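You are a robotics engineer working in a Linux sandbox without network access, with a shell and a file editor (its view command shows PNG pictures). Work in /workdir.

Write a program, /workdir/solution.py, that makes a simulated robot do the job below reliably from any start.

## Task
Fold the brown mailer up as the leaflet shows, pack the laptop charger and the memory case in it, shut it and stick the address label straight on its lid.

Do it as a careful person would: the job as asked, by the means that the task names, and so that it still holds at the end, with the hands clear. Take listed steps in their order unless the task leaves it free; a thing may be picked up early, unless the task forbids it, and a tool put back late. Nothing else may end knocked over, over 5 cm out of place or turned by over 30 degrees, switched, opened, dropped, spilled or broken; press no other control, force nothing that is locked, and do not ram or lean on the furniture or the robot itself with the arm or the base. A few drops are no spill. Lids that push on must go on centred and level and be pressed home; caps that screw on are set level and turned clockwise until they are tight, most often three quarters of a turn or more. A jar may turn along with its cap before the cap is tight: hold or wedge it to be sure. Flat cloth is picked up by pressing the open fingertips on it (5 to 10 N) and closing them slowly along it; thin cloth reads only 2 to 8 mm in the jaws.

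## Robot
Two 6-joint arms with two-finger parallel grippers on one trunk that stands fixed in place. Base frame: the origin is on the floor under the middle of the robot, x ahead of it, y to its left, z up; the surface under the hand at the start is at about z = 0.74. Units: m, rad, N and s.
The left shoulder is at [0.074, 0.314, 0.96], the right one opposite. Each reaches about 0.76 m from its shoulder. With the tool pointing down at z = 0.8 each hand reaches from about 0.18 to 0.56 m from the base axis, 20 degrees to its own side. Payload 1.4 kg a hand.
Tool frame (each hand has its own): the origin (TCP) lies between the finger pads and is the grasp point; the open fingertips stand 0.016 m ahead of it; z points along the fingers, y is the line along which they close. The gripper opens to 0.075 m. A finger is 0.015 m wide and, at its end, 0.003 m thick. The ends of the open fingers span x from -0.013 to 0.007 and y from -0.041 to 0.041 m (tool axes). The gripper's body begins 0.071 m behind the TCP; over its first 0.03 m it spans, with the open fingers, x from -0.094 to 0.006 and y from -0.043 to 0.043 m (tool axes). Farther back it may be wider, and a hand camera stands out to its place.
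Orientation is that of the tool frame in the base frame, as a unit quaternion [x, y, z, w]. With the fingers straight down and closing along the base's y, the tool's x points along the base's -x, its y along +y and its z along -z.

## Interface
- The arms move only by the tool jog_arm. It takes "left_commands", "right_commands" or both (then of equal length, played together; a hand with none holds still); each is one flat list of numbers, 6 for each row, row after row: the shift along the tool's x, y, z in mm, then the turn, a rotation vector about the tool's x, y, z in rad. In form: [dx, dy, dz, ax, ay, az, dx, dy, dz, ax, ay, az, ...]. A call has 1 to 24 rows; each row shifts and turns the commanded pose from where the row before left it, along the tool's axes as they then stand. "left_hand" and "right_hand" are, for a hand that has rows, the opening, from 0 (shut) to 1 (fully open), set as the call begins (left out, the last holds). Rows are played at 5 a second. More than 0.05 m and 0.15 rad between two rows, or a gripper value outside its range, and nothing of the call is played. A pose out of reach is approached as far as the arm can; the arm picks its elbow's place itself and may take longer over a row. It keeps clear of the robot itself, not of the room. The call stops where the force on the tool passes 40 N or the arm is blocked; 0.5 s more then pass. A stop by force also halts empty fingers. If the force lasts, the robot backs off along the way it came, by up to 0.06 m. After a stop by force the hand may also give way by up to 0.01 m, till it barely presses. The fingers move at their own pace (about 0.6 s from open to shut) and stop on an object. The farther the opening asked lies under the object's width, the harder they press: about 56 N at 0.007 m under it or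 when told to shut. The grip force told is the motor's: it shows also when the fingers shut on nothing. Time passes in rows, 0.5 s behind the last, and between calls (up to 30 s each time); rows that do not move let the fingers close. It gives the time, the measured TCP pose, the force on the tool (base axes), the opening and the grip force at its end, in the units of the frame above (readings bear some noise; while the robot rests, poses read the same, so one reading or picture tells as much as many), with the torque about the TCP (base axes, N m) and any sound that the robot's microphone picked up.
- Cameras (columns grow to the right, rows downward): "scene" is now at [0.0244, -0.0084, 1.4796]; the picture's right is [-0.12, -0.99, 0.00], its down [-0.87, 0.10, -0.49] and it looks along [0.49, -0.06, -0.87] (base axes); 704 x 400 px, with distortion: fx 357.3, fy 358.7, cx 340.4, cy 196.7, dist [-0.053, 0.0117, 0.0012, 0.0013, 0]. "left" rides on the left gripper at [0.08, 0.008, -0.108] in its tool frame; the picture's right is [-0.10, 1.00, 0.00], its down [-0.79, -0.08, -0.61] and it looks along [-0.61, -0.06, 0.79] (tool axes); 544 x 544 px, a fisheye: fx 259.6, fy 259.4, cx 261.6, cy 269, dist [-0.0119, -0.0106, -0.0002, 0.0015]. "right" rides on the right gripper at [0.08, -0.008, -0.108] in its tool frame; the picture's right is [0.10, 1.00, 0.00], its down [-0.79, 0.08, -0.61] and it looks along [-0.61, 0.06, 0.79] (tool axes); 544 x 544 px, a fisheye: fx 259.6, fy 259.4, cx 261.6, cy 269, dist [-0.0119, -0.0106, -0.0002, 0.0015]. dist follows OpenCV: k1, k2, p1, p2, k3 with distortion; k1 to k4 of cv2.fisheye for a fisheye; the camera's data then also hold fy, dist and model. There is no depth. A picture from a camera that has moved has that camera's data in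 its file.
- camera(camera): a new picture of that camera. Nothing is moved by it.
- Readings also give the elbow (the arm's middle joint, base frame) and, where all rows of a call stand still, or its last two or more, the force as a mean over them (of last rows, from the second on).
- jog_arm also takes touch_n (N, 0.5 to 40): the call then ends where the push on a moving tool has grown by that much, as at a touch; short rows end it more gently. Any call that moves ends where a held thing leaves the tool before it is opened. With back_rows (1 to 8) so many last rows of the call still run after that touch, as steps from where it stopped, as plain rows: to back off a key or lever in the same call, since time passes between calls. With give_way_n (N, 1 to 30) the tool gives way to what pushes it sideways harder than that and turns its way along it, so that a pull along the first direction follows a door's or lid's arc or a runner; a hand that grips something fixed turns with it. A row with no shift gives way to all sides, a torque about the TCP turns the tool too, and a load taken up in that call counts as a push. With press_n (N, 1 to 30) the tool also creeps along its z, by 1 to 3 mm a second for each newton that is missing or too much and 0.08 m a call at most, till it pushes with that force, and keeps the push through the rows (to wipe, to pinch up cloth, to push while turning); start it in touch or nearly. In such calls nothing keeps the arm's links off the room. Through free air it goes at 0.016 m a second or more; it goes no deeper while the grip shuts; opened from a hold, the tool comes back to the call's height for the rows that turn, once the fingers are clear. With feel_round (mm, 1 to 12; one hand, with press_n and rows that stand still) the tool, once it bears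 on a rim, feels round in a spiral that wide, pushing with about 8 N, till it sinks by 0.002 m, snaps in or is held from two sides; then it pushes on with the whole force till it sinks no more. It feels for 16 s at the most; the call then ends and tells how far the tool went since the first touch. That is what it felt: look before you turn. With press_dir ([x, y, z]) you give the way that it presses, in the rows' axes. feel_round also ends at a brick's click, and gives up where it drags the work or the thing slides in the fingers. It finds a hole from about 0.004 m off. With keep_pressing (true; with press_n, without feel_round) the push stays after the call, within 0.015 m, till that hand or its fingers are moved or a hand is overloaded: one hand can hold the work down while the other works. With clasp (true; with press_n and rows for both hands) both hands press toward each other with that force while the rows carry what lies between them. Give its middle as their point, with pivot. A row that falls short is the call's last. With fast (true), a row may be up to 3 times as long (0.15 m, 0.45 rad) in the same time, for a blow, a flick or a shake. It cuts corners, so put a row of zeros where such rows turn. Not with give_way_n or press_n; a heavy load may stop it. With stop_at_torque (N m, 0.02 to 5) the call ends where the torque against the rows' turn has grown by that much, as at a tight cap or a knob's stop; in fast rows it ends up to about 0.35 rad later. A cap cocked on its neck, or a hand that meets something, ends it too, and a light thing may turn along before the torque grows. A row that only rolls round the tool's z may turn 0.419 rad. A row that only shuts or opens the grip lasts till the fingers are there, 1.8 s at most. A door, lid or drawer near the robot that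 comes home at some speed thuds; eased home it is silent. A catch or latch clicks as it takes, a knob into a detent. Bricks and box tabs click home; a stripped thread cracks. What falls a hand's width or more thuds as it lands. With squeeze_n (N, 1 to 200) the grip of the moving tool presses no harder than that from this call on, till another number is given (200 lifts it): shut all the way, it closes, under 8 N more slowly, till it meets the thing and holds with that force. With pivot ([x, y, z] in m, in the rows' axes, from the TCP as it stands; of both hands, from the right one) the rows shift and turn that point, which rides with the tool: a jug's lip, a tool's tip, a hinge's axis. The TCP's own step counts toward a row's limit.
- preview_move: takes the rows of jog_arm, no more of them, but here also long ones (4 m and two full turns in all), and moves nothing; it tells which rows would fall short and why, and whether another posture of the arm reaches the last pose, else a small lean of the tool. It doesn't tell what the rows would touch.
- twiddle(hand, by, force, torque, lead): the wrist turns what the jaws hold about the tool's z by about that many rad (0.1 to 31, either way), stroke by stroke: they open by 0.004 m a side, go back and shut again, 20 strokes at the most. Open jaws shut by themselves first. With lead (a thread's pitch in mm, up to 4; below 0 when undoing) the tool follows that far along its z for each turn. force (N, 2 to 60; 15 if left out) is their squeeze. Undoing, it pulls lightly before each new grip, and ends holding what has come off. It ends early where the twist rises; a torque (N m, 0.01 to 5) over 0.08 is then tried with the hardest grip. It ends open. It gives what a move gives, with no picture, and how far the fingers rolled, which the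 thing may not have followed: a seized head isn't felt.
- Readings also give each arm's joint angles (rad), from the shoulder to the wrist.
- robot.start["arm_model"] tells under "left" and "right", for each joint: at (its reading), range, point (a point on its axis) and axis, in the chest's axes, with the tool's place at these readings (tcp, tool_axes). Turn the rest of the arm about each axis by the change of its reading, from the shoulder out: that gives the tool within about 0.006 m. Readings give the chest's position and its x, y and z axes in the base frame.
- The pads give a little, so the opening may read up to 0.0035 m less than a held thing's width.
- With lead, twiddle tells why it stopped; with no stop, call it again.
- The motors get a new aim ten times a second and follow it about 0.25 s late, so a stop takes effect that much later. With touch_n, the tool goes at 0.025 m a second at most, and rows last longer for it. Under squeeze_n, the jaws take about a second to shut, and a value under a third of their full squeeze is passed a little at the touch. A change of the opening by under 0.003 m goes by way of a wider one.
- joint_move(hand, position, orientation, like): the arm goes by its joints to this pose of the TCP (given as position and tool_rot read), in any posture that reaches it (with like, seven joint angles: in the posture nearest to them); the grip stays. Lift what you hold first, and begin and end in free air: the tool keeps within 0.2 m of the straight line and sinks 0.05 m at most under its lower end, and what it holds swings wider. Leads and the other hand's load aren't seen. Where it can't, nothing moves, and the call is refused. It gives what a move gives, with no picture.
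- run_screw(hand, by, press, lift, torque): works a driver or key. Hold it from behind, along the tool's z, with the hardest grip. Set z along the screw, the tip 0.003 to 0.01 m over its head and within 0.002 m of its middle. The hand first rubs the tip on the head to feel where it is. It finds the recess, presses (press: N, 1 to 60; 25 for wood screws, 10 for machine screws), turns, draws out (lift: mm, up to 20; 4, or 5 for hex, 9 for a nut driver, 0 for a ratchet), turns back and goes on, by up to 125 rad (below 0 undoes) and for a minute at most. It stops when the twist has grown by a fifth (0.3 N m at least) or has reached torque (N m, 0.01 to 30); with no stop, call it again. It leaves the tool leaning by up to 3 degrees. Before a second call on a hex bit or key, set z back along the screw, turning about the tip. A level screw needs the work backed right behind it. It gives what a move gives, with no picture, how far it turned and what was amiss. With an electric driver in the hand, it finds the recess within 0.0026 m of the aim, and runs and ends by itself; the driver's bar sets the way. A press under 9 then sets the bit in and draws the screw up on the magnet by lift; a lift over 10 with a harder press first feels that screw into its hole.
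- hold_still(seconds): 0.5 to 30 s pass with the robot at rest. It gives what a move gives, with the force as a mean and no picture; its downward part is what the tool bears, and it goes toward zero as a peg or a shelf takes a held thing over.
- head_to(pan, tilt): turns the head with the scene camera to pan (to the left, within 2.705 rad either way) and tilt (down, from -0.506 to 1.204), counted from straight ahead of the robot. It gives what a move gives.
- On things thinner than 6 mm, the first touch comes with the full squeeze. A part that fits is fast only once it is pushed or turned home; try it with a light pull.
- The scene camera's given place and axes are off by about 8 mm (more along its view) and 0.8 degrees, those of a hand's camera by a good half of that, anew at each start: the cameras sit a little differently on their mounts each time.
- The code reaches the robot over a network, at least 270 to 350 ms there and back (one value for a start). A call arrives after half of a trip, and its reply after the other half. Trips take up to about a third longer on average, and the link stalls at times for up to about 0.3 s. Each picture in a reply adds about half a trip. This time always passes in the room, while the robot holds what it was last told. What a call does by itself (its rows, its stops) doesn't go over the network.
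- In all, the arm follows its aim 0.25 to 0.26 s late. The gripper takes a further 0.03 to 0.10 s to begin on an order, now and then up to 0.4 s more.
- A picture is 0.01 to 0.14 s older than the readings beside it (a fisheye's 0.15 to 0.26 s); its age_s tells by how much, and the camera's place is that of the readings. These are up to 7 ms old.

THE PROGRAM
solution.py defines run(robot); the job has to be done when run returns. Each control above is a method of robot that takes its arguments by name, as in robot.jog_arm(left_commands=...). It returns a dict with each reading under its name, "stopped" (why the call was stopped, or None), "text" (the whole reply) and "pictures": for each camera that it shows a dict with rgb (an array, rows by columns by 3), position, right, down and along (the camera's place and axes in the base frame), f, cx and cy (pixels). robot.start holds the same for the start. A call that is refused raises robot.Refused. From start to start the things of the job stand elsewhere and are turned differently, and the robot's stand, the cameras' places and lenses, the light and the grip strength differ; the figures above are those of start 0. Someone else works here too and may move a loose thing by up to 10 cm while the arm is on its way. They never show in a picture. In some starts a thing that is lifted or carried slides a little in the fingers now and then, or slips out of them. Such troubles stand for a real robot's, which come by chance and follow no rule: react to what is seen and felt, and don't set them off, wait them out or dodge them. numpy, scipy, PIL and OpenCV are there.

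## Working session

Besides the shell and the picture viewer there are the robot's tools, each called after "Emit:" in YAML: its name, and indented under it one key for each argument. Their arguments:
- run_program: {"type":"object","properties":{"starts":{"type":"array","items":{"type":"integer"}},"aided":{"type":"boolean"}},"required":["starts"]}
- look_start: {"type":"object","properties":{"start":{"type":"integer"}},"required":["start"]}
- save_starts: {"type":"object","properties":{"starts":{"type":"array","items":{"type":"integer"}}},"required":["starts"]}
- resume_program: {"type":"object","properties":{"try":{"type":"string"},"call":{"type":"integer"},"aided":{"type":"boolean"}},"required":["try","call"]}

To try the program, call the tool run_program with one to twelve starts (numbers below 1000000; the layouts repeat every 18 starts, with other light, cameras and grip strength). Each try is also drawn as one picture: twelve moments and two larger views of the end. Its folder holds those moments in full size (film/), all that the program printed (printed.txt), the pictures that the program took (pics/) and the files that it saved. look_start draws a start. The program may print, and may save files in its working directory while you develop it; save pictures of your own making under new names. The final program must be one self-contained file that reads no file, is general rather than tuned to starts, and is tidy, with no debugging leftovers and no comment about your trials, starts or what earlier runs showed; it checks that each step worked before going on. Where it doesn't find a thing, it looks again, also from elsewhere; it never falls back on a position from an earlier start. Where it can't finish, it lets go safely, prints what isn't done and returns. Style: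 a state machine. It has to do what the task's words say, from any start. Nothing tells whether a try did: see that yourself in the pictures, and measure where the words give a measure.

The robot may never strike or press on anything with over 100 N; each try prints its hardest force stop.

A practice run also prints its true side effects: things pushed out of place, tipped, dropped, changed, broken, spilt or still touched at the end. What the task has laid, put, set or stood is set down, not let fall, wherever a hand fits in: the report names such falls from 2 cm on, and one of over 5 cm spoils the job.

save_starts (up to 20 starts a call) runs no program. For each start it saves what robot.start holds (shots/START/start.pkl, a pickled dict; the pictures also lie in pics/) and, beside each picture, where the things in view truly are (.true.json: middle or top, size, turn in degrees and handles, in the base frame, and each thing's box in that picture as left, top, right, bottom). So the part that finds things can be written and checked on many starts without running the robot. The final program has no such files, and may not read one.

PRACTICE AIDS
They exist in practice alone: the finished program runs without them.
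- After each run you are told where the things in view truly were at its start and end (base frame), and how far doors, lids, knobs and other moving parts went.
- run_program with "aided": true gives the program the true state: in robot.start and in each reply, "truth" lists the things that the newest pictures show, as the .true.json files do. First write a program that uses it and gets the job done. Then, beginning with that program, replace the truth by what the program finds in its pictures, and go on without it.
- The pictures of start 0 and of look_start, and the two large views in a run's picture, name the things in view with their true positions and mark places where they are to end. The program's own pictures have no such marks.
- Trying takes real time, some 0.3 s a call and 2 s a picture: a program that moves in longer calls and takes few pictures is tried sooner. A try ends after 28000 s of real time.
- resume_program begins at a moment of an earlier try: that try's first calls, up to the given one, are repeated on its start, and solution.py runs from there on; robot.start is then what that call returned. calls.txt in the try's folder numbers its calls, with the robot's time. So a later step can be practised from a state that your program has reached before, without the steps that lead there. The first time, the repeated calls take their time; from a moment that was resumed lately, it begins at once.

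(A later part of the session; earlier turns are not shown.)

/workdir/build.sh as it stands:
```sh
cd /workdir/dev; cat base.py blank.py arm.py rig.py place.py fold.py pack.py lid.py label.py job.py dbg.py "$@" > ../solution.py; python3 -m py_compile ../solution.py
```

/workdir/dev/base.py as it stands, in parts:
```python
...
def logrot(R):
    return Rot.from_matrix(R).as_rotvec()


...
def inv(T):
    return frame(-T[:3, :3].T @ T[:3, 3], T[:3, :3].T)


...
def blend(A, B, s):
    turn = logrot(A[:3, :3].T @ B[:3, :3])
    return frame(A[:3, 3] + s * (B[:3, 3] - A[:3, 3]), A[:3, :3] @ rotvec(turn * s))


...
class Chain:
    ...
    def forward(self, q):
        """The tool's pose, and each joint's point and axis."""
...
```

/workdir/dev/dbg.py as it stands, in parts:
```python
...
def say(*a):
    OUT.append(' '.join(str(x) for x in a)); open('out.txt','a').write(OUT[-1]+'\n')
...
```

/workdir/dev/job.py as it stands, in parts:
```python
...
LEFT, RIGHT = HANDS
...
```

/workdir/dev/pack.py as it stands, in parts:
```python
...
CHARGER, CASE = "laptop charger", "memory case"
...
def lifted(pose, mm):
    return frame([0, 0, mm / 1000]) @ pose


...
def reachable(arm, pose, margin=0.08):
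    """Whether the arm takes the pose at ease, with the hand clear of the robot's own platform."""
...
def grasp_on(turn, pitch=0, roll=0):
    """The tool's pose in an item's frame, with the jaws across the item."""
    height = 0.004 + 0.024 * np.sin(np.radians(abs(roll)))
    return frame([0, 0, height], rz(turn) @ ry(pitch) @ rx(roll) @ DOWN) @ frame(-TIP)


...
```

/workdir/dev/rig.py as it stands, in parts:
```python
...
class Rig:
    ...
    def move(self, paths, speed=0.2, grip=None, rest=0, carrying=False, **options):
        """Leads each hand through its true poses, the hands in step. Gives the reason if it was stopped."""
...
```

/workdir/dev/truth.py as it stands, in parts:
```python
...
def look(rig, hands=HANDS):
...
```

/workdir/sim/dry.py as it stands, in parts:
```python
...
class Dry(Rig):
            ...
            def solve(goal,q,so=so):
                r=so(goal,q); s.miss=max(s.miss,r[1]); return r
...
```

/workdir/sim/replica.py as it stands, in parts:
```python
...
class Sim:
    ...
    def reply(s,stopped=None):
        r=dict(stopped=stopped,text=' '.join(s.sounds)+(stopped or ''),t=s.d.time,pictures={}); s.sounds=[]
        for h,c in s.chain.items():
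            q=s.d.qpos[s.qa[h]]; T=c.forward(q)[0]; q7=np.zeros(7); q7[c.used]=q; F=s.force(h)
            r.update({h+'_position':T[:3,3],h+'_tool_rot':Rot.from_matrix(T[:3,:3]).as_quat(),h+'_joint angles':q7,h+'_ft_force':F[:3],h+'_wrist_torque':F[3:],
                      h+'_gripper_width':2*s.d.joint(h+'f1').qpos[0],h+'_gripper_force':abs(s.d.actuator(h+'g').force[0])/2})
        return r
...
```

Emit:
run_program:
  starts: [16,2,12,9,7,11]
  aided: true

```text
start 16: the program ran to its end; ended at 273 s after 143 calls; force stops 0; side effects: none; picture: runs/059_start16/film.png
truly, at the start (base frame, m): brown mailer middle [0.334, -0.023, 0.741], turned -93.0 degrees; laptop charger middle [0.292, 0.352, 0.751], turned -82.0 degrees; brown mailer inside top [0.338, -0.023, 0.743], turned -93.0 degrees; memory case middle [0.493, 0.331, 0.748], turned -21.0 degrees; address label middle [0.476, -0.287, 0.815], turned -76.0 degrees; new keyboard middle [0.41, -0.565, 0.751], turned 0.0 degrees; retaining cap middle [0.431, -0.696, 0.767], turned -90.0 degrees; brown mailer left inner wall middle [0.345, 0.176, 0.741], turned to 0.0 degrees (shut 90.0, open 0.0); brown mailer left front ear middle [0.249, 0.104, 0.741], turned to -0.0 degrees (shut 90.0, open 0.0); brown mailer left wall top middle [0.343, 0.142, 0.741], turned to 0.0 degrees (shut 90.0, open 0.0); brown mailer left outer wall middle [0.341, 0.107, 0.741], turned to 0.0 degrees (shut 90.0, open 0.0); label feeder middle [0.501, -0.281, 0.777], turned -76.0 degrees; steel bracket middle [0.475, -0.707, 0.765], turned -90.0 degrees; retaining cap middle [0.519, -0.696, 0.767], turned -90.0 degrees; brown mailer right inner wall middle [0.323, -0.222, 0.741], turned to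 0.0 degrees (shut 90.0, open 0.0); brown mailer left back ear middle [0.432, 0.094, 0.741], turned to 0.0 degrees (shut 90.0, open 0.0)
truly, at the end (base frame, m): brown mailer middle [0.356, -0.023, 0.742], turned -91.0 degrees; laptop charger middle [0.24, 0.378, 0.762], turned -110.0 degrees; brown mailer inside top [0.36, -0.023, 0.743], turned -91.0 degrees; memory case middle [0.493, 0.331, 0.748], turned -21.0 degrees; address label middle [0.476, -0.287, 0.815], turned -76.0 degrees; red plug middle [0.269, 0.515, 0.745], turned -90.0 degrees; red lead middle [0.42, 0.515, 0.743]; brown mailer left inner wall middle [0.358, 0.177, 0.742], turned to -0.0 degrees (shut 90.0, open 0.0); yellow plug middle [0.268, 0.625, 0.746], turned -90.0 degrees; brown mailer left wall top middle [0.358, 0.142, 0.742], turned to 0.2 degrees (shut 90.0, open 0.0); brown mailer left front ear middle [0.266, 0.101, 0.742], turned to 0.0 degrees (shut 90.0, open 0.0); brown mailer left outer wall middle [0.357, 0.107, 0.741], turned to -0.0 degrees (shut 90.0, open 0.0); orange plug middle [0.27, 0.68, 0.744], turned -90.0 degrees; yellow lead middle [0.42, 0.625, 0.743]; new keyboard middle [0.41, -0.565, 0.751], turned 0.0 degrees; brown mailer right inner wall middle [0.353, -0.222, 0.742], turned to -0.0 degrees (shut 90.0, open 0.0)
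truly, parts that move: brown mailer left inner wall turns from 90 (shut) to 0 (open) degrees: 0 at the start, 0 to 0 on the way, -0 at the end; brown mailer left front ear turns from 90 (shut) to 0 (open) degrees: -0 at the start, -0 to -0 on the way, 0 at the end; brown mailer left wall top turns from 90 (shut) to 0 (open) degrees: 0 at the start, 0 to 0.2 on the way, 0.2 at the end; brown mailer left outer wall turns from 90 (shut) to 0 (open) degrees: 0 at the start, 0 to 0 on the way, -0 at the end; brown mailer right inner wall turns from 90 (shut) to 0 (open) degrees: 0 at the start, 0 to 0 on the way, -0 at the end; brown mailer left back ear turns from 90 (shut) to 0 (open) degrees: 0 at the start, 0 to 0 on the way, 0 at the end; brown mailer right wall top turns from 90 (shut) to 0 (open) degrees: 0 at the start, 0 to 0.3 on the way, 0.3 at the end; brown mailer right outer wall turns from 90 (shut) to 0 (open) degrees: 0 at the start, 0 to 0 on the way, -0 at the end

start 2: the program ran to its end; ended at 257 s after 121 calls; force stops 0; side effects: none; picture: runs/059_start2/film.png
truly, at the start (base frame, m): brown mailer middle [0.37, 0.094, 0.741], turned -96.0 degrees; laptop charger middle [0.578, 0.259, 0.751], turned 10.0 degrees; brown mailer inside top [0.374, 0.093, 0.743], turned -96.0 degrees; memory case middle [0.338, 0.434, 0.748], turned 150.0 degrees; address label middle [0.473, -0.351, 0.815], turned -107.0 degrees; brown mailer right front ear middle [0.266, -0.018, 0.741], turned to -0.0 degrees (shut 90.0, open 0.0); brown mailer left front ear middle [0.292, 0.225, 0.741], turned to -0.0 degrees (shut 90.0, open 0.0); brown mailer left outer wall middle [0.384, 0.223, 0.741], turned to 0.0 degrees (shut 90.0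, open 0.0); brown mailer left wall top middle [0.387, 0.258, 0.741], turned to 0.0 degrees (shut 90.0, open 0.0); brown mailer right outer wall middle [0.357, -0.036, 0.741], turned to 0.0 degrees (shut 90.0, open 0.0); brown mailer right wall top middle [0.353, -0.07, 0.741], turned to 0.0 degrees (shut 90.0, open 0.0); brown mailer right inner wall middle [0.349, -0.104, 0.741], turned to 0.0 degrees (shut 90.0, open 0.0); brown mailer left inner wall middle [0.391, 0.292, 0.741], turned to 0.0 degrees (shut 90.0, open 0.0); brown mailer front wall middle [0.278, 0.103, 0.741], turned to 0.0 degrees (shut 90.0, open 0.0); brown mailer left back ear middle [0.474, 0.206, 0.741], turned to 0.0 degrees (shut 90.0, open 0.0); brown mailer right back ear middle [0.449, -0.038, 0.741], turned to 0.0 degrees (shut 90.0, open 0.0)
truly, at the end (base frame, m): brown mailer middle [0.389, 0.034, 0.742], turned -89.0 degrees; laptop charger middle [0.468, 0.27, 0.751], turned -90.0 degrees; brown mailer inside top [0.393, 0.034, 0.743], turned -89.0 degrees; memory case middle [0.271, 0.268, 0.748], turned 90.0 degrees; address label middle [0.473, -0.351, 0.815], turned -107.0 degrees; label feeder middle [0.498, -0.359, 0.777], turned -107.0 degrees; new keyboard middle [0.46, -0.515, 0.751], turned 0.0 degrees; red plug middle [0.319, 0.565, 0.745], turned -90.0 degrees; brown mailer left inner wall middle [0.387, 0.232, 0.75], turned to 15.9 degrees (shut 90.0, open 0.0); brown mailer right inner wall middle [0.392, -0.164, 0.75], turned to 15.8 degrees (shut 90.0, open 0.0); retaining cap middle [0.481, -0.646, 0.767], turned -90.0 degrees; brown mailer left wall top middle [0.388, 0.199, 0.742], turned to -1.2 degrees (shut 90.0, open 0.0); brown mailer left front ear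 middle [0.296, 0.156, 0.742], turned to 0.1 degrees (shut 90.0, open 0.0); brown mailer left outer wall middle [0.388, 0.164, 0.742], turned to 0.1 degrees (shut 90.0, open 0.0); brown mailer right wall top middle [0.391, -0.131, 0.742], turned to 0.7 degrees (shut 90.0, open 0.0); yellow plug middle [0.318, 0.675, 0.746], turned -90.0 degrees
truly, parts that move: brown mailer right front ear turns from 90 (shut) to 0 (open) degrees: -0 at the start, -0 to -0 on the way, 0 at the end; brown mailer left front ear turns from 90 (shut) to 0 (open) degrees: -0 at the start, -0 to 0.1 on the way, 0.1 at the end; brown mailer left outer wall turns from 90 (shut) to 0 (open) degrees: 0 at the start, -0.1 to 0.2 on the way, 0.1 at the end; brown mailer left wall top turns from 90 (shut) to 0 (open) degrees: 0 at the start, -1.4 to 0.4 on the way, -1.2 at the end; brown mailer right outer wall turns from 90 (shut) to 0 (open) degrees: 0 at the start, -0.2 to 0 on the way, -0 at the end; brown mailer right wall top turns from 90 (shut) to 0 (open) degrees: 0 at the start, 0 to 4.6 on the way, 0.7 at the end; brown mailer right inner wall turns from 90 (shut) to 0 (open) degrees: 0 at the start, 0 to 41.1 on the way, 15.8 at the end; brown mailer left inner wall turns from 90 (shut) to 0 (open) degrees: 0 at the start, 0 to 43 on the way, 15.9 at the end

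start 12: the program ran to its end; ended at 288 s after 133 calls; force stops 0; side effects: none; picture: runs/059_start12/film.png
truly, at the start (base frame, m): brown mailer middle [0.325, -0.125, 0.741], turned -83.0 degrees; laptop charger middle [0.367, 0.224, 0.751], turned 43.0 degrees; brown mailer inside top [0.329, -0.125, 0.743], turned -83.0 degrees; memory case middle [0.615, 0.172, 0.748], turned 120.0 degrees; address label middle [0.413, -0.418, 0.815], turned -85.0 degrees; brown mailer left inner wall middle [0.302, 0.072, 0.741], turned to 0.0 degrees (shut 90.0, open 0.0); brown mailer left wall top middle [0.306, 0.038, 0.741], turned to 0.0 degrees (shut 90.0, open 0.0); brown mailer right outer wall middle [0.341, -0.255, 0.741], turned to 0.0 degrees (shut 90.0, open 0.0); brown mailer left outer wall middle [0.31, 0.004, 0.741], turned to 0.0 degrees (shut 90.0, open 0.0); brown mailer right wall top middle [0.345, -0.289, 0.741], turned to 0.0 degrees (shut 90.0, open 0.0); brown mailer left front ear middle [0.22, -0.015, 0.741], turned to -0.0 degrees (shut 90.0, open 0.0); brown mailer right front ear middle [0.249, -0.258, 0.741], turned to -0.0 degrees (shut 90.0, open 0.0); brown mailer right back ear middle [0.431, -0.236, 0.741], turned to 0.0 degrees (shut 90.0, open 0.0); brown mailer right inner wall middle [0.349, -0.323, 0.741], turned to 0.0 degrees (shut 90.0, open 0.0); brown mailer front wall middle [0.233, -0.136, 0.741], turned to 0.0 degrees (shut 90.0, open 0.0); brown mailer back wall middle [0.418, -0.114, 0.741], turned to -0.0 degrees (shut 90.0, open 0.0)
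truly, at the end (base frame, m): brown mailer middle [0.368, 0.019, 0.742], turned -93.0 degrees; laptop charger middle [0.264, 0.263, 0.751], turned -90.0 degrees; brown mailer inside top [0.372, 0.019, 0.743], turned -93.0 degrees; memory case middle [0.464, 0.269, 0.748], turned 90.0 degrees; address label middle [0.413, -0.418, 0.815], turned -85.0 degrees; red plug middle [0.269, 0.415, 0.745], turned -90.0 degrees; label feeder middle [0.438, -0.415, 0.777], turned -85.0 degrees; yellow plug middle [0.268, 0.525, 0.746], turned -90.0 degrees; red lead middle [0.42, 0.415, 0.743]; orange plug middle [0.27, 0.58, 0.744], turned -90.0 degrees; yellow lead middle [0.42, 0.525, 0.743]; orange lead middle [0.42, 0.578, 0.743]; brown mailer left inner wall middle [0.377, 0.217, 0.748], turned to 13.8 degrees (shut 90.0, open 0.0); brown mailer right inner wall middle [0.359, -0.179, 0.748], turned to 13.3 degrees (shut 90.0, open 0.0); brown mailer left wall top middle [0.376, 0.184, 0.742], turned to -1.3 degrees (shut 90.0, open 0.0); brown mailer left front ear middle [0.282, 0.146, 0.742], turned to 0.2 degrees (shut 90.0, open 0.0)
truly, parts that move: brown mailer left inner wall turns from 90 (shut) to 0 (open) degrees: 0 at the start, 0 to 43.6 on the way, 13.8 at the end; brown mailer left wall top turns from 90 (shut) to 0 (open) degrees: 0 at the start, -1.9 to 0.7 on the way, -1.3 at the end; brown mailer right outer wall turns from 90 (shut) to 0 (open) degrees: 0 at the start, -0.2 to 0 on the way, 0 at the end; brown mailer left outer wall turns from 90 (shut) to 0 (open) degrees: 0 at the start, -0.1 to 0.2 on the way, 0.1 at the end; brown mailer right wall top turns from 90 (shut) to 0 (open) degrees: 0 at the start, -1.8 to 1 on the way, -1.4 at the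 end; brown mailer left front ear turns from 90 (shut) to 0 (open) degrees: -0 at the start, -0 to 0.2 on the way, 0.2 at the end; brown mailer right front ear turns from 90 (shut) to 0 (open) degrees: -0 at the start, -0 to 0.1 on the way, 0.1 at the end; brown mailer right back ear turns from 90 (shut) to 0 (open) degrees: 0 at the start, 0 to 0.1 on the way, 0.1 at the end

start 9: the program ran to its end; ended at 269 s after 144 calls; force stops 0; side effects: none; picture: runs/059_start9/film.png
truly, at the start (base frame, m): brown mailer middle [0.329, -0.032, 0.741], turned -98.0 degrees; laptop charger middle [0.198, 0.213, 0.751], turned -81.0 degrees; brown mailer inside top [0.332, -0.033, 0.743], turned -98.0 degrees; memory case middle [0.336, 0.338, 0.748], turned -9.0 degrees; address label middle [0.417, -0.379, 0.815], turned -112.0 degrees; brown mailer right outer wall middle [0.31, -0.161, 0.742], turned to -0.0 degrees (shut 90.0, open 0.0); brown mailer left wall top middle [0.352, 0.131, 0.741], turned to 0.0 degrees (shut 90.0, open 0.0); brown mailer left inner wall middle [0.357, 0.165, 0.741], turned to 0.0 degrees (shut 90.0, open 0.0); brown mailer left outer wall middle [0.347, 0.097, 0.741], turned to -0.0 degrees (shut 90.0, open 0.0); brown mailer left front ear middle [0.255, 0.102, 0.742], turned to -0.0 degrees (shut 90.0, open 0.0); brown mailer right wall top middle [0.305, -0.195, 0.742], turned to 0.0 degrees (shut 90.0, open 0.0); brown mailer right front ear middle [0.22, -0.14, 0.742], turned to -0.0 degrees (shut 90.0, open 0.0); brown mailer right back ear middle [0.402, -0.166, 0.741], turned to 0.0 degrees (shut 90.0, open 0.0); brown mailer right inner wall middle [0.3, -0.229, 0.741], turned to 0.0 degrees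 (shut 90.0, open 0.0); brown mailer front wall middle [0.237, -0.019, 0.742], turned to 0.0 degrees (shut 90.0, open 0.0); brown mailer back wall middle [0.421, -0.045, 0.741], turned to 0.0 degrees (shut 90.0, open 0.0)
truly, at the end (base frame, m): brown mailer middle [0.348, -0.031, 0.742], turned -92.0 degrees; laptop charger middle [0.198, 0.213, 0.751], turned -81.0 degrees; brown mailer inside top [0.352, -0.031, 0.743], turned -92.0 degrees; memory case middle [0.456, 0.266, 0.748], turned -90.0 degrees; address label middle [0.417, -0.379, 0.815], turned -112.0 degrees; brown mailer left inner wall middle [0.355, 0.168, 0.742], turned to -0.0 degrees (shut 90.0, open 0.0); brown mailer left front ear middle [0.261, 0.094, 0.742], turned to -0.0 degrees (shut 90.0, open 0.0); brown mailer left wall top middle [0.354, 0.134, 0.742], turned to 0.3 degrees (shut 90.0, open 0.0); brown mailer left outer wall middle [0.353, 0.099, 0.741], turned to -0.0 degrees (shut 90.0, open 0.0); label feeder middle [0.441, -0.388, 0.777], turned -112.0 degrees; red plug middle [0.219, 0.465, 0.745], turned -90.0 degrees; brown mailer left back ear middle [0.444, 0.088, 0.742], turned to 0.0 degrees (shut 90.0, open 0.0); brown mailer front wall middle [0.256, -0.028, 0.742], turned to 0.0 degrees (shut 90.0, open 0.0); red lead middle [0.37, 0.465, 0.743]; brown mailer right inner wall middle [0.342, -0.23, 0.742], turned to -0.0 degrees (shut 90.0, open 0.0); new keyboard middle [0.36, -0.615, 0.751], turned 0.0 degrees
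truly, parts that move: brown mailer right outer wall turns from 90 (shut) to 0 (open) degrees: -0 at the start, -0 to -0 on the way, -0 at the end; brown mailer left wall top turns from 90 (shut) to 0 (open) degrees: 0 at the start, 0 to 0.3 on the way, 0.3 at the end; brown mailer left inner wall turns from 90 (shut) to 0 (open) degrees: 0 at the start, 0 to 0 on the way, -0 at the end; brown mailer left outer wall turns from 90 (shut) to 0 (open) degrees: -0 at the start, -0 to -0 on the way, -0 at the end; brown mailer left front ear turns from 90 (shut) to 0 (open) degrees: -0 at the start, -0 to -0 on the way, -0 at the end; brown mailer right wall top turns from 90 (shut) to 0 (open) degrees: 0 at the start, 0 to 0.3 on the way, 0.3 at the end; brown mailer right front ear turns from 90 (shut) to 0 (open) degrees: -0 at the start, -0 to -0 on the way, 0 at the end; brown mailer right back ear turns from 90 (shut) to 0 (open) degrees: 0 at the start, 0 to 0.1 on the way, 0.1 at the end

start 7: the program ran to its end; ended at 122 s after 60 calls; force stops 0; side effects: return charger is still touched; picture: runs/059_start7/film.png
truly, at the start (base frame, m): brown mailer middle [0.314, -0.12, 0.741], turned -119.0 degrees; laptop charger middle [0.405, 0.26, 0.751], turned 109.0 degrees; brown mailer inside top [0.317, -0.122, 0.743], turned -119.0 degrees; memory case middle [0.301, 0.26, 0.748], turned 20.0 degrees; address label middle [0.322, -0.479, 0.815], turned -105.0 degrees; brown mailer left front ear middle [0.293, 0.031, 0.741], turned to -0.0 degrees (shut 90.0, open 0.0); brown mailer right back ear middle [0.335, -0.272, 0.741], turned to 0.0 degrees (shut 90.0, open 0.0); brown mailer right outer wall middle [0.251, -0.234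, 0.741], turned to 0.0 degrees (shut 90.0, open 0.0); brown mailer right wall top middle [0.234, -0.265, 0.741], turned to 0.0 degrees (shut 90.0, open 0.0); brown mailer back wall middle [0.395, -0.165, 0.741], turned to -0.0 degrees (shut 90.0, open 0.0); brown mailer left outer wall middle [0.376, -0.007, 0.741], turned to 0.0 degrees (shut 90.0, open 0.0); brown mailer left wall top middle [0.393, 0.024, 0.741], turned to 0.0 degrees (shut 90.0, open 0.0); brown mailer front wall middle [0.232, -0.075, 0.741], turned to 0.0 degrees (shut 90.0, open 0.0); brown mailer right inner wall middle [0.217, -0.295, 0.741], turned to 0.0 degrees (shut 90.0, open 0.0); brown mailer right lid wing middle [0.422, -0.307, 0.741], turned to 0.0 degrees (shut 90.0, open 0.0); brown mailer left inner wall middle [0.41, 0.054, 0.741], turned to 0.0 degrees (shut 90.0, open 0.0)
truly, at the end (base frame, m): brown mailer middle [0.347, -0.091, 0.742], turned -94.0 degrees; laptop charger middle [0.399, 0.258, 0.782], turned 109.0 degrees; brown mailer inside top [0.351, -0.092, 0.743], turned -94.0 degrees; memory case middle [0.301, 0.26, 0.748], turned 20.0 degrees; address label middle [0.322, -0.479, 0.815], turned -105.0 degrees; brown mailer left inner wall middle [0.36, 0.107, 0.742], turned to -0.0 degrees (shut 90.0, open 0.0); red lead middle [0.37, 0.415, 0.743]; brown mailer left wall top middle [0.357, 0.073, 0.742], turned to 0.4 degrees (shut 90.0, open 0.0); red plug middle [0.522, 0.415, 0.745], turned -90.0 degrees; brown mailer left outer wall middle [0.355, 0.038, 0.741], turned to -0.0 degrees (shut 90.0, open 0.0); label feeder middle [0.347, -0.486, 0.777], turned -105.0 degrees; red plug middle [0.219, 0.415, 0.745], turned -90.0 degrees; brown mailer left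 back ear middle [0.446, 0.025, 0.742], turned to 0.1 degrees (shut 90.0, open 0.0); brown mailer left front ear middle [0.263, 0.037, 0.742], turned to 0.0 degrees (shut 90.0, open 0.0); yellow lead middle [0.37, 0.525, 0.743]; brown mailer left lid wing middle [0.539, 0.007, 0.742], turned to 0.0 degrees (shut 90.0, open 0.0)
truly, parts that move: brown mailer left front ear turns from 90 (shut) to 0 (open) degrees: -0 at the start, -0 to -0 on the way, 0 at the end; brown mailer right back ear turns from 90 (shut) to 0 (open) degrees: 0 at the start, 0 to 0.2 on the way, 0.2 at the end; brown mailer right outer wall turns from 90 (shut) to 0 (open) degrees: 0 at the start, 0 to 0 on the way, 0 at the end; brown mailer right wall top turns from 90 (shut) to 0 (open) degrees: 0 at the start, 0 to 0.6 on the way, 0.6 at the end; brown mailer back wall turns from 90 (shut) to 0 (open) degrees: -0 at the start, -0 to -0 on the way, 0 at the end; brown mailer left outer wall turns from 90 (shut) to 0 (open) degrees: 0 at the start, -0.1 to 0 on the way, -0 at the end; brown mailer left wall top turns from 90 (shut) to 0 (open) degrees: 0 at the start, 0 to 0.4 on the way, 0.4 at the end; brown mailer front wall turns from 90 (shut) to 0 (open) degrees: 0 at the start, 0 to 0.1 on the way, 0.1 at the end

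start 11: the program ran to its end; ended at 585 s after 247 calls; force stops 0; side effects: none; picture: runs/059_start11/film.png
truly, at the start (base frame, m): brown mailer middle [0.386, -0.082, 0.741], turned -67.0 degrees; laptop charger middle [0.465, 0.315, 0.751], turned 36.0 degrees; brown mailer inside top [0.389, -0.08, 0.743], turned -67.0 degrees; memory case middle [0.604, 0.167, 0.748], turned 61.0 degrees; address label middle [0.528, -0.433, 0.815], turned -108.0 degrees; brown mailer left inner wall middle [0.307, 0.101, 0.741], turned to 0.0 degrees (shut 90.0, open 0.0); brown mailer left wall top middle [0.321, 0.07, 0.741], turned to 0.0 degrees (shut 90.0, open 0.0); brown mailer right front ear middle [0.349, -0.23, 0.741], turned to -0.0 degrees (shut 90.0, open 0.0); brown mailer left outer wall middle [0.334, 0.038, 0.741], turned to 0.0 degrees (shut 90.0, open 0.0); brown mailer right outer wall middle [0.437, -0.201, 0.741], turned to 0.0 degrees (shut 90.0, open 0.0); brown mailer front wall middle [0.3, -0.118, 0.741], turned to 0.0 degrees (shut 90.0, open 0.0); brown mailer left back ear middle [0.422, 0.067, 0.741], turned to 0.0 degrees (shut 90.0, open 0.0); brown mailer right wall top middle [0.45, -0.233, 0.741], turned to 0.0 degrees (shut 90.0, open 0.0); brown mailer left front ear middle [0.253, -0.005, 0.741], turned to -0.0 degrees (shut 90.0, open 0.0); brown mailer right inner wall middle [0.464, -0.265, 0.741], turned to 0.0 degrees (shut 90.0, open 0.0); brown mailer right back ear middle [0.518, -0.158, 0.741], turned to 0.0 degrees (shut 90.0, open 0.0)
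truly, at the end (base frame, m): brown mailer middle [0.433, 0.021, 0.742], turned -100.0 degrees; laptop charger middle [0.308, 0.264, 0.751], turned -89.0 degrees; brown mailer inside top [0.437, 0.02, 0.743], turned -100.0 degrees; memory case middle [0.529, 0.282, 0.748], turned 113.0 degrees; address label middle [0.528, -0.433, 0.815], turned -108.0 degrees; red plug middle [0.319, 0.415, 0.745], turned -90.0 degrees; yellow plug middle [0.318, 0.525, 0.746], turned -90.0 degrees; orange plug middle [0.32, 0.58, 0.744], turned -90.0 degrees; red lead middle [0.47, 0.415, 0.743]; yellow lead middle [0.47, 0.525, 0.743]; label feeder middle [0.553, -0.441, 0.777], turned -108.0 degrees; orange lead middle [0.47, 0.578, 0.743]; brown mailer right inner wall middle [0.4, -0.174, 0.75], turned to 15.8 degrees (shut 90.0, open 0.0); brown mailer left inner wall middle [0.467, 0.216, 0.749], turned to 14.3 degrees (shut 90.0, open 0.0); brown mailer left front ear middle [0.364, 0.157, 0.742], turned to 0.0 degrees (shut 90.0, open 0.0); brown mailer left wall top middle [0.461, 0.183, 0.742], turned to -0.8 degrees (shut 90.0, open 0.0)
truly, parts that move: brown mailer left inner wall turns from 90 (shut) to 0 (open) degrees: 0 at the start, -0.1 to 43.2 on the way, 14.3 at the end; brown mailer left wall top turns from 90 (shut) to 0 (open) degrees: 0 at the start, -1.9 to 1 on the way, -0.8 at the end; brown mailer right front ear turns from 90 (shut) to 0 (open) degrees: -0 at the start, -0 to -0 on the way, 0 at the end; brown mailer left outer wall turns from 90 (shut) to 0 (open) degrees: 0 at the start, -0.1 to 0.2 on the way, 0.1 at the end; brown mailer right outer wall turns from 90 (shut) to 0 (open) degrees: 0 at the start, -0.1 to 0.1 on the way, -0 at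 the end; brown mailer front wall turns from 90 (shut) to 0 (open) degrees: 0 at the start, 0 to 0.2 on the way, 0.2 at the end; brown mailer left back ear turns from 90 (shut) to 0 (open) degrees: 0 at the start, 0 to 0.1 on the way, 0.1 at the end; brown mailer right wall top turns from 90 (shut) to 0 (open) degrees: 0 at the start, -1.3 to 0.8 on the way, 0.8 at the end
```

```bash
cd /workdir; cat > tmp/sum.sh <<'E'
n=${1:-$(ls runs | tail -1 | cut -c1-3)}
for d in runs/${n}_*; do echo "== $d: $(grep MARK $d/out.txt | awk '{printf "%s@%s ", $2, $3}')"; grep MARK $d/out.txt | tail -1; grep '^#.*look' $d/out.txt | tail -1; tail -1 $d/out.txt | cut -c1-200; done
E
bash tmp/sum.sh
```

```text
== runs/059_start11: survey1@0 learn_hands1@4 lay_ready1@45 lay_ready2@56 lay_ready3@67 nick_strips1@69 nick_strips2@85 nick_strips3@93 nick_wing1@95 nick_wing2@133 nick_wing3@171 nick_wing4@209 
MARK nick_wing4 209 t 484.6 19:18:03
#247 look li=14 ri=16 |433,21,-100

== runs/059_start12: survey1@0 learn_hands1@4 lay_ready1@45 lay_ready2@56 lay_ready3@67 nick_strips1@69 nick_strips2@93 nick_strips3@101 nick_wing1@103 nick_wing2@111 nick_wing3@119 nick_wing4@127 
MARK nick_wing4 127 t 270.2 19:13:58
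#133 look li=14 ri=13 |368,19,-93

== runs/059_start16: survey1@0 learn_hands1@4 lay_ready1@45 lay_ready2@55 lay_ready3@63 lay_ready4@71 lay_ready5@79 lay_ready6@87 lay_ready7@95 lay_ready8@103 lay_ready9@111 lay_ready10@119 lay_ready11@127 lay_ready12@135 
MARK lay_ready12 135 t 257.0 19:12:37
#137 look  |356,-23,-91

== runs/059_start2: survey1@0 learn_hands1@4 lay_ready1@45 lay_ready2@56 lay_ready3@67 nick_strips1@69 nick_strips2@77 nick_strips3@85 nick_wing1@87 nick_wing2@103 nick_wing3@109 nick_wing4@115 
MARK nick_wing4 115 t 240.4 19:12:39
#121 look li=16 ri=16 |389,34,-89

== runs/059_start7: survey1@0 learn_hands1@4 lay_ready1@53 
MARK lay_ready1 53 t 107.7 19:10:22
#55 look  |347,-91,-94

== runs/059_start9: survey1@0 learn_hands1@4 lay_ready1@45 lay_ready2@56 lay_ready3@64 lay_ready4@72 lay_ready5@80 lay_ready6@88 lay_ready7@96 lay_ready8@104 lay_ready9@112 lay_ready10@120 lay_ready11@128 lay_ready12@136 
MARK lay_ready12 136 t 254.6 19:12:34
#138 look  |348,-31,-92
```

```bash
cd /workdir; f(){ echo == $1; sed -n "/$2/,\$p" runs/059_start$1/out.txt | cut -c1-140 | head -$3; }; f 16 lay_ready1 12; f 9 lay_ready2 6; f 7 lay_ready1 20 | tail -8; f 2 nick_wing1 14; f 12 nick_wing1 12;  f 11 nick_wing1 16; head -8 runs/059_start11/out.txt; grep -h '^cal\|^place' runs/059*/out.txt | cut -c1-30
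```

```text
== 16
MARK lay_ready1 45 t 82.7 19:09:19
#47 look  |356,-23,-91
lap[-373.8  -70.5   11. ]y9t0 mem[-356.3  130.8    8. ]y70t0
#51 gripped l(372,-71,3)F(1,-1,1)w44  |356,-23,-91
MARK lay_ready2 55 t 100.3 19:09:39
#57 look  |356,-23,-91
lap[-371.8  -69.5   11. ]y1t0 mem[-356.3  130.8    8. ]y70t0
#61 gripped l(371,-70,4)F(-1,-1,1)w0  |356,-23,-91
MARK lay_ready3 63 t 116.9 19:09:58
#65 look  |356,-23,-91
lap[-395.1 -111.9   22. ]y-20t90 mem[-356.3  130.8    8. ]y70t0
#69 gripped l(395,-113,2)F(-1,2,1)w22  |356,-23,-91
== 9
MARK lay_ready2 56 t 105.1 19:09:48
#58 look  |348,-31,-92
lap[-238.6 -158.4   11. ]y11t0 mem[-300.6   97.6    8. ]y2t0
#62 gripped l(256,-153,81)F(1,-0,-0)w0  |348,-31,-92 left hand out of reach, approached as far as the arm can: ro
MARK lay_ready3 64 t 120.7 19:10:05
#66 look  |348,-31,-92
    state = state(rig)
  File "solution.py", line 1270, in lay_ready
    move_item(rig, name, stage(rig, k))
    ~~~~~~~~~^^^^^^^^^^^^^^^^^^^^^^^^^^
  File "solution.py", line 944, in move_item
    set_down(rig, name, [lifted(put, 34)], put)
    ~~~~~~~~^^^^^^^^^^^^^^^^^^^^^^^^^^^^^^^^^^^
  File "solution.py", line 922, in set_down
== 2
MARK nick_wing1 87 t 167.2 19:11:08
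#89 down [149.2 197.8  -3.7] l(116,198,-3)F(4,-10,30)w66 li=16 |387,25,-89
#90 felt 10.2 [142.4 198.1  -3.9] l(114,198,-3)F(4,-10,29)w56 li=16 |389,27,-88
#91 roll 12.5 l(110,194,10)F(2,0,25)w50 li=16 lw=42 |389,27,-88
#93 nicked l(105,216,252)F(-3,4,0)w75 lw=14 |392,27,-88
#95 look li=16 ri=16 |392,27,-88
#98 dragged l(119,65,46)F(0,2,-0)w0 r(129,54,2)F(-1,4,10)w0 li=16 lw=14 ri=16 |392,27,-88
#99 dragged l(139,47,42)F(-1,1,-0)w0 r(129,43,2)F(-0,5,11)w0 li=16 ri=16 |382,28,-89
#100 dragged l(129,37,38)F(0,1,0)w0 r(130,36,2)F(-0,6,11)w0 li=16 ri=16 |376,27,-89
#103 look li=16 ri=16 |376,27,-89
MARK nick_wing2 103 t 207.1 19:12:01
#105 down [171.6 197.3  14.6] l(139,198,11)F(-2,1,2)w66 li=16 lw=4 |376,28,-90
#106 felt 0.2 [153.1 199.3  11.6] l(135,200,10)F(2,-7,2)w37 li=16 lw=6 |382,31,-87
#107 nicked l(122,210,241)F(2,-1,-3)w75 li=16 lw=13 |380,29,-90
== 12
MARK nick_wing1 103 t 211.2 19:12:34
#105 down [149.8 193.3 -10.4] l(117,193,-9)F(3,-6,27)w66 li=14 |364,16,-92
#106 felt 12.9 [144.7 194.1 -10.3] l(115,194,-9)F(2,-7,28)w59 li=14 |365,17,-91
#107 roll 11.0 l(106,199,13)F(1,-2,27)w49 li=14 lw=42 |365,17,-92
#109 nicked l(124,197,104)F(4,-7,-0)w75 li=14 lw=14 |365,17,-92
#111 look li=14 ri=13 |365,17,-92
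MARK nick_wing2 111 t 231.0 19:13:04
#113 down [150.5 195.8 -10. ] l(117,196,-9)F(1,-6,27)w66 li=14 lw=14 |365,17,-92
#114 felt 11.0 [143.6 195.6 -10.2] l(114,196,-9)F(2,-6,28)w59 li=14 lw=14 |366,18,-91
#115 roll 6.2 l(105,200,13)F(3,-1,24)w49 li=14 lw=56 |365,18,-91
#117 nicked l(122,201,106)F(0,1,-2)w74 li=14 lw=26 |366,18,-91
#119 look li=14 ri=13 |366,18,-91
== 11
MARK nick_wing1 95 t 190.8 19:11:42
#97 down [150.2 195.9 -10.9] l(117,196,-10)F(3,-8,28)w66 li=13 |411,6,-92
#98 felt 0.2 [133.9 207.1   5. ] l(113,207,6)F(-1,5,1)w42 li=13 |412,4,-94
#99 nicked l(110,226,249)F(-3,8,2)w75 li=13 ri=16 |411,1,-95
#101 look li=13 ri=16 |411,1,-95
#104 dragged l(129,81,49)F(-2,3,-0)w0 r(151,20,3)F(5,-3,12)w0 li=13 ri=16 |411,2,-95
#105 dragged l(130,62,41)F(-0,2,-1)w0 r(136,29,4)F(4,-3,10)w0 li=13 ri=16 |417,16,-94
#106 dragged l(131,42,33)F(-0,2,-0)w0 r(132,33,4)F(4,-3,11)w0 li=14 ri=16 |420,21,-94
#109 look li=14 ri=16 |420,20,-94
#112 dragged l(111,69,44)F(-2,4,-0)w0 r(135,31,4)F(-0,1,10)w0 li=14 ri=16 |420,20,-94
#113 dragged l(132,51,34)F(-2,4,-1)w0 r(135,31,3)F(1,-3,11)w0 li=14 ri=16 |420,20,-94
#114 dragged l(127,34,29)F(-1,2,0)w0 r(135,31,4)F(3,-4,11)w0 li=14 ri=16 |420,20,-94
#117 look li=14 ri=16 |420,20,-94
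#120 dragged l(111,69,44)F(-1,1,-1)w0 r(133,30,4)F(3,-5,11)w0 li=14 ri=16 |420,20,-94
#121 dragged l(132,51,35)F(-1,2,-1)w0 r(136,31,4)F(2,-4,11)w0 li=14 ri=16 |420,20,-94
#122 dragged l(128,35,29)F(-1,2,-1)w0 r(134,31,4)F(3,-2,11)w0 li=14 ri=16 |420,20,-94
MARK survey1 0 t 0.0 19:07:17
#4 look  |386,-82,-67
place [395.  20.] edge 248.00000000000009
MARK learn_hands1 4 t 5.6 19:07:24
#7 dragged l(139,17,2)F(2,-8,10)w0 r(122,44,4)F(-3,3,10)w0  |390,-79,-82
#8 dragged l(133,34,2)F(0,-5,8)w0 r(131,34,5)F(-4,3,12)w0  |393,-83,-86
#9 dragged l(132,35,2)F(1,-5,9)w0 r(132,34,4)F(-4,2,12)w0  |393,-83,-86
#12 look  |393,-83,-86
place [395.  20.] edge 248.000
cal [373.9 -82.2 740. ] [1.4 0
place [359.  20.] edge 212.000
cal [343.6 -91.5 740. ] [1.4 1
place [357.  48.] edge 210.000
cal [364.4 -27.7 740. ] [1.5 1
place [387.  20.] edge 240.000
cal [398.9  23.3 740. ] [0.5 0
place [350.  20.] edge 192.000
cal [347.5 -87.4 740. ] [1.1 0
place [350.  20.] edge 192.000
cal [343.9 -28.9 740. ] [1.7 1
```

```bash
cd /workdir; sed -n '48,62p' runs/059_start16/calls.txt | cut -c1-220; echo; sed -n '59,64p' runs/059_start9/calls.txt | cut -c1-260; echo; sed -n '96,100p' runs/059_start11/calls.txt | cut -c1-260; python3 - <<'E'
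import pickle
for r in ('059_start11','059_start9'):
    d=pickle.load(open(f'/workdir/runs/{r}/log.pkl','rb'))
    for x in d['defl']:
        if x['h']=='left' and (x['n'] in (96,97,98,99) and '11' in r or x['n'] in (59,61) and '9' in r[4:]): print(x['n'],(x['path'][-1]*57.3).round(),(x['q']*57.3).round())
E
```

```text
48 89.4 s jog_arm
49 89.8 s camera
50 92.2 s jog_arm
51 94.2 s jog_arm
52 95.7 s jog_arm
53 96.8 s jog_arm
54 98.5 s jog_arm
55 100.3 s jog_arm
56 104.2 s jog_arm
57 104.6 s camera
58 108.8 s jog_arm
59 109.2 s camera
60 111.5 s jog_arm
61 113.6 s jog_arm
62 115.0 s jog_arm

59 113.6 s jog_arm
60 114.0 s camera
61 115.4 s jog_arm
62 117.0 s jog_arm
63 118.8 s jog_arm
64 120.7 s jog_arm

96 196.2 s jog_arm
97 198.4 s jog_arm
98 200.9 s jog_arm
99 203.8 s jog_arm
100 207.7 s jog_arm
96 [20. 61. 69. 15. 97. 18.] [20. 60. 70. 15. 98. 18.]
97 [20. 71. 75. 22. 97. 18.] [20. 61. 69. 15. 98. 18.]
98 [21. 72. 74. 22. 97. 18.] [20. 60. 69. 14. 98. 19.]
99 [20. 52. 61. 31. 98. 19.] [20. 34. 72. 16. 99. 19.]
59 [ 33.   6. 136.  50.  78. -51.] [ 24.   1. 135.  55.  80. -48.]
61 [ 33.  19. 142.  31.  78. -50.] [ 27.   5. 137.  50.  79. -49.]
```

View /workdir/runs/059_start9/film.png

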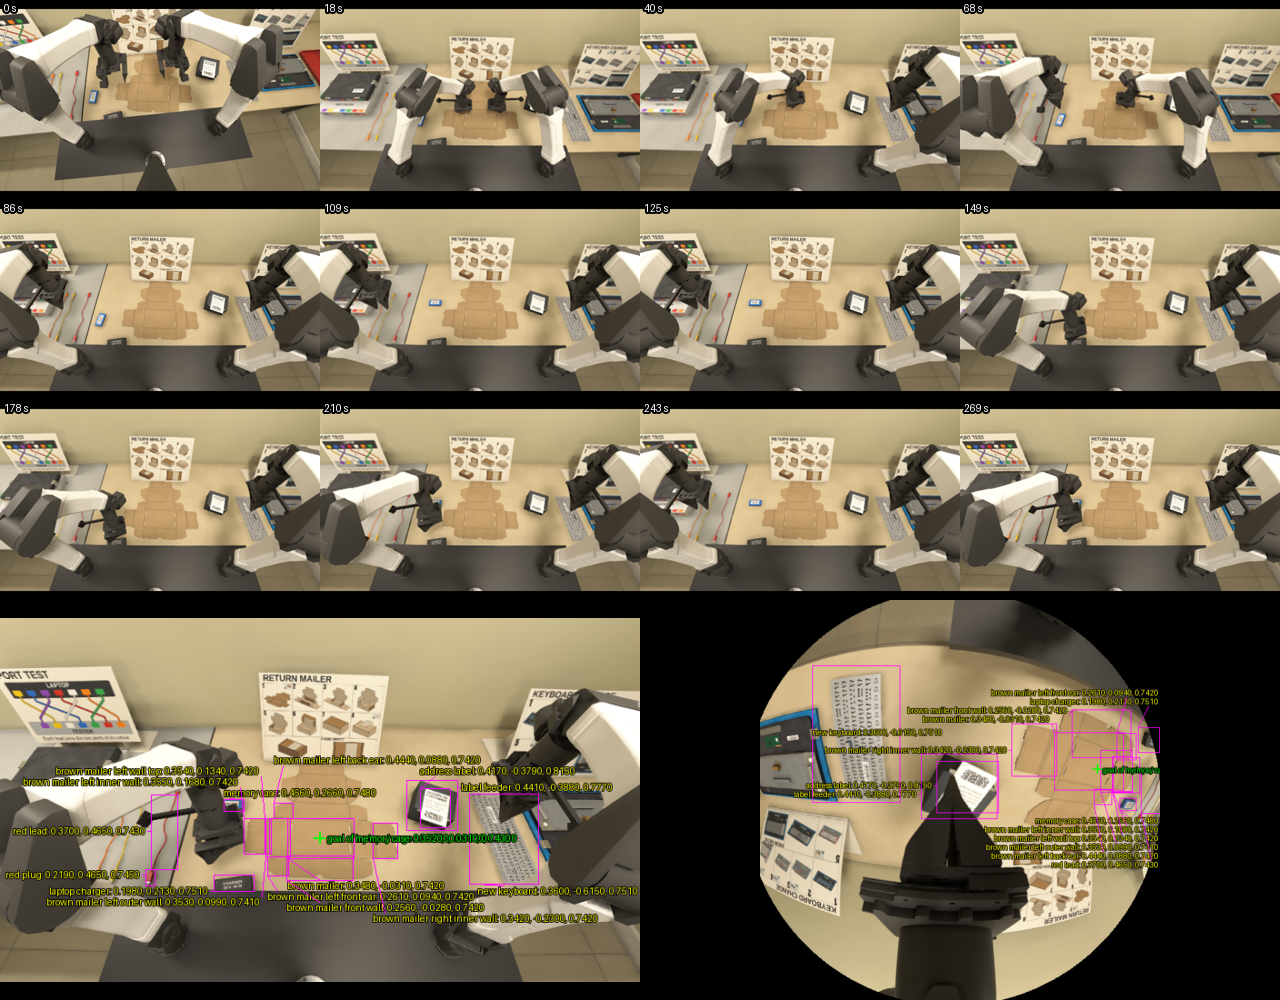

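```bash
cd /workdir; cat > dev/x.py <<'E'
RESUME = '/workdir/runs/059_start9/cp_lay_ready2.pkl'; PICS = None
def go(rig):
    look(rig); arm = rig.arms[LEFT]; item = rig.things[CHARGER]
    first = True
    for turn in (0, 180):
      for pitch in (0, -20, 20):
        o = f'{turn} {pitch}: '
        for roll in (-30, -20, -10, 0, 10, 20, 30):
            pose = item @ grasp_on(turn, pitch, roll); q = arm.aimed
            for s in (0.33, 0.67, 1): q, miss = arm.solve(blend(arm.goal, pose, s), q)
            if miss > 0.002: o += ' .'; continue
            d = inv(arm.command) @ arm.chain.forward(q)[0]
            t = rig.robot.preview_move(left_commands=[float(v) for v in np.r_[d[:3, 3] * 1000, logrot(d[:3, :3])]])
            if first: say(list(t), t['text'][:700]); first = False
            o += f' {roll}:' + re.sub(r'[a-z ,]+', ' ', t['text'])[:25] + ('P' if not reachable(arm, pose) else '')
        say(o)
    say(t['text'][:700])
    rig.move({LEFT: [lifted(item @ grasp_on(0), 70)]}); say(*[l for l in rig.reply['text'].split('\n') if not l.startswith(('left_','right_','chest'))])
E
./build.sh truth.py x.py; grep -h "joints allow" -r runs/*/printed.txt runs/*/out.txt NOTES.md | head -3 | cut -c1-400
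```

```text
left joints allow a turn about the tool's z of: [1.571, -2.618]
dict_keys(['stopped', 'text', 't', 'left_position', 'left_tool_rot', 'left_ft_force', 'left_wrist_torque', 'left_gripper_width', 'left_gripper_force', 'left_joint angles', 'left_elbow', 'right_position', 'right_tool_rot', 'right_ft_force', 'right_wrist_torque', 'right_gripper_width', 'right_gripper_force', 'right_joint angles', 'right_elbow', "left joints allow a turn about the tool's z of", 'ches
 left t 1.9 cmd [0.3  0.45 1.  ] err [-0.3 -0.6  2.1] [0.3 0.5 0.2] None [2.2, 0.7, 0.2] ["left joints allow a turn about the tool's z of: [1.571, -2.618]"]
```

Emit:
resume_program:
  try: "runs/059_start9"
  call: 56
  aided: true

```text
start 9: the program ran to its end; ended at 124 s after 29 calls; force stops 0; side effects: none; picture: runs/060_start9/film.png
truly, at the start (base frame, m): brown mailer middle [0.329, -0.032, 0.741], turned -98.0 degrees; laptop charger middle [0.198, 0.213, 0.751], turned -81.0 degrees; brown mailer inside top [0.332, -0.033, 0.743], turned -98.0 degrees; memory case middle [0.336, 0.338, 0.748], turned -9.0 degrees; address label middle [0.417, -0.379, 0.815], turned -112.0 degrees; brown mailer right outer wall middle [0.31, -0.161, 0.742], turned to -0.0 degrees (shut 90.0, open 0.0); brown mailer left wall top middle [0.352, 0.131, 0.741], turned to 0.0 degrees (shut 90.0, open 0.0); brown mailer left inner wall middle [0.357, 0.165, 0.741], turned to 0.0 degrees (shut 90.0, open 0.0); brown mailer left outer wall middle [0.347, 0.097, 0.741], turned to -0.0 degrees (shut 90.0, open 0.0); brown mailer left front ear middle [0.255, 0.102, 0.742], turned to -0.0 degrees (shut 90.0, open 0.0); brown mailer right wall top middle [0.305, -0.195,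 0.742], turned to 0.0 degrees (shut 90.0, open 0.0); brown mailer right front ear middle [0.22, -0.14, 0.742], turned to -0.0 degrees (shut 90.0, open 0.0); brown mailer right back ear middle [0.402, -0.166, 0.741], turned to 0.0 degrees (shut 90.0, open 0.0); brown mailer right inner wall middle [0.3, -0.229, 0.741], turned to 0.0 degrees (shut 90.0, open 0.0); brown mailer front wall middle [0.237, -0.019, 0.742], turned to 0.0 degrees (shut 90.0, open 0.0); brown mailer back wall middle [0.421, -0.045, 0.741], turned to 0.0 degrees (shut 90.0, open 0.0)
truly, at the end (base frame, m): brown mailer middle [0.348, -0.031, 0.742], turned -92.0 degrees; laptop charger middle [0.198, 0.213, 0.751], turned -81.0 degrees; brown mailer inside top [0.352, -0.031, 0.743], turned -92.0 degrees; memory case middle [0.456, 0.266, 0.748], turned -90.0 degrees; address label middle [0.417, -0.379, 0.815], turned -112.0 degrees; brown mailer left front ear middle [0.261, 0.094, 0.742], turned to -0.0 degrees (shut 90.0, open 0.0); brown mailer left inner wall middle [0.355, 0.168, 0.742], turned to -0.0 degrees (shut 90.0, open 0.0); brown mailer left wall top middle [0.354, 0.134, 0.742], turned to 0.3 degrees (shut 90.0, open 0.0); brown mailer left outer wall middle [0.353, 0.099, 0.741], turned to -0.0 degrees (shut 90.0, open 0.0); red plug middle [0.219, 0.465, 0.745], turned -90.0 degrees; brown mailer front wall middle [0.256, -0.028, 0.742], turned to 0.0 degrees (shut 90.0, open 0.0); label feeder middle [0.441, -0.388, 0.777], turned -112.0 degrees; brown mailer left back ear middle [0.444, 0.088, 0.742], turned to 0.0 degrees (shut 90.0, open 0.0); red lead middle [0.37, 0.465, 0.743]; brown mailer right inner wall middle [0.342, -0.23, 0.742], turned to -0.0 degrees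 (shut 90.0, open 0.0); new keyboard middle [0.36, -0.615, 0.751], turned 0.0 degrees
truly, parts that move: brown mailer right outer wall turns from 90 (shut) to 0 (open) degrees: -0 at the start, -0 to -0 on the way, -0 at the end; brown mailer left wall top turns from 90 (shut) to 0 (open) degrees: 0 at the start, 0 to 0.3 on the way, 0.3 at the end; brown mailer left inner wall turns from 90 (shut) to 0 (open) degrees: 0 at the start, 0 to 0 on the way, -0 at the end; brown mailer left outer wall turns from 90 (shut) to 0 (open) degrees: -0 at the start, -0 to -0 on the way, -0 at the end; brown mailer left front ear turns from 90 (shut) to 0 (open) degrees: -0 at the start, -0 to -0 on the way, -0 at the end; brown mailer right wall top turns from 90 (shut) to 0 (open) degrees: 0 at the start, 0 to 0.3 on the way, 0.3 at the end; brown mailer right front ear turns from 90 (shut) to 0 (open) degrees: -0 at the start, -0 to -0 on the way, 0 at the end; brown mailer right back ear turns from 90 (shut) to 0 (open) degrees: 0 at the start, 0 to 0.1 on the way, 0.1 at the end
```

```bash
cd /workdir; cat $(ls -d runs/* | tail -1)/out.txt | cut -c1-900
```

```text
#58 look  |348,-31,-92
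['stopped', 'text', 'every row is in reach', 'truth', 'pictures'] every row is in reach
0 0:  -30:  -20:  -10: : 1 ( 1: ' ; 0.026 0.105P 0: : 1 ( 1: ' ; 0.066 0.262P 10: : 1 ( 1: ' ; 0.081 0.332P 20: : 1 ( 1: ' ; 0.092 0.384P 30: : 1 ( 1: ' ; 0.11 0.471 P
0 -20:  -30:  -20:  -10: : 1 ( 1: ' ; 0.039 0.175P 0: : 1 ( 1: ' ; 0.07 0.297 P . . .
0 20:  -30:  -20:  -10: : 1 ( 1: ' ; 0.017 0.07 P 0: : 1 ( 1: ' ; 0.058 0.244P 10: : 1 ( 1: ' ; 0.082 0.349P 20: : 1 ( 1: ' ; 0.096 0.419P 30: : 1 ( 1: ' ; 0.106 0.489P
180 0:  . . . 0: : 1 ( 1: ' ; 0.063 0.314P 10: : 1 ( 1: ' ; 0.025 0.14 P 20: : 1 ( 1: ' ; 0.008 0.035P 30: 
180 -20:  . . . . . . .
180 20:  . . . 0: : 1 ( 1: ' ; 0.066 0.349P 10: : 1 ( 1: ' ; 0.037 0.192P 20: : 1 ( 1: ' ; 0.011 0.052P 30: 
every row is in reach
t: 123.3 left hand out of reach, approached as far as the arm can: row 13 (row 13: the arm would meet the robot's body; short by 0.017 m and 0.087 rad) left joints allow a turn about the tool's z of: [0.175, -0.524] head pan, tilt: [0.0, 1.002]
```

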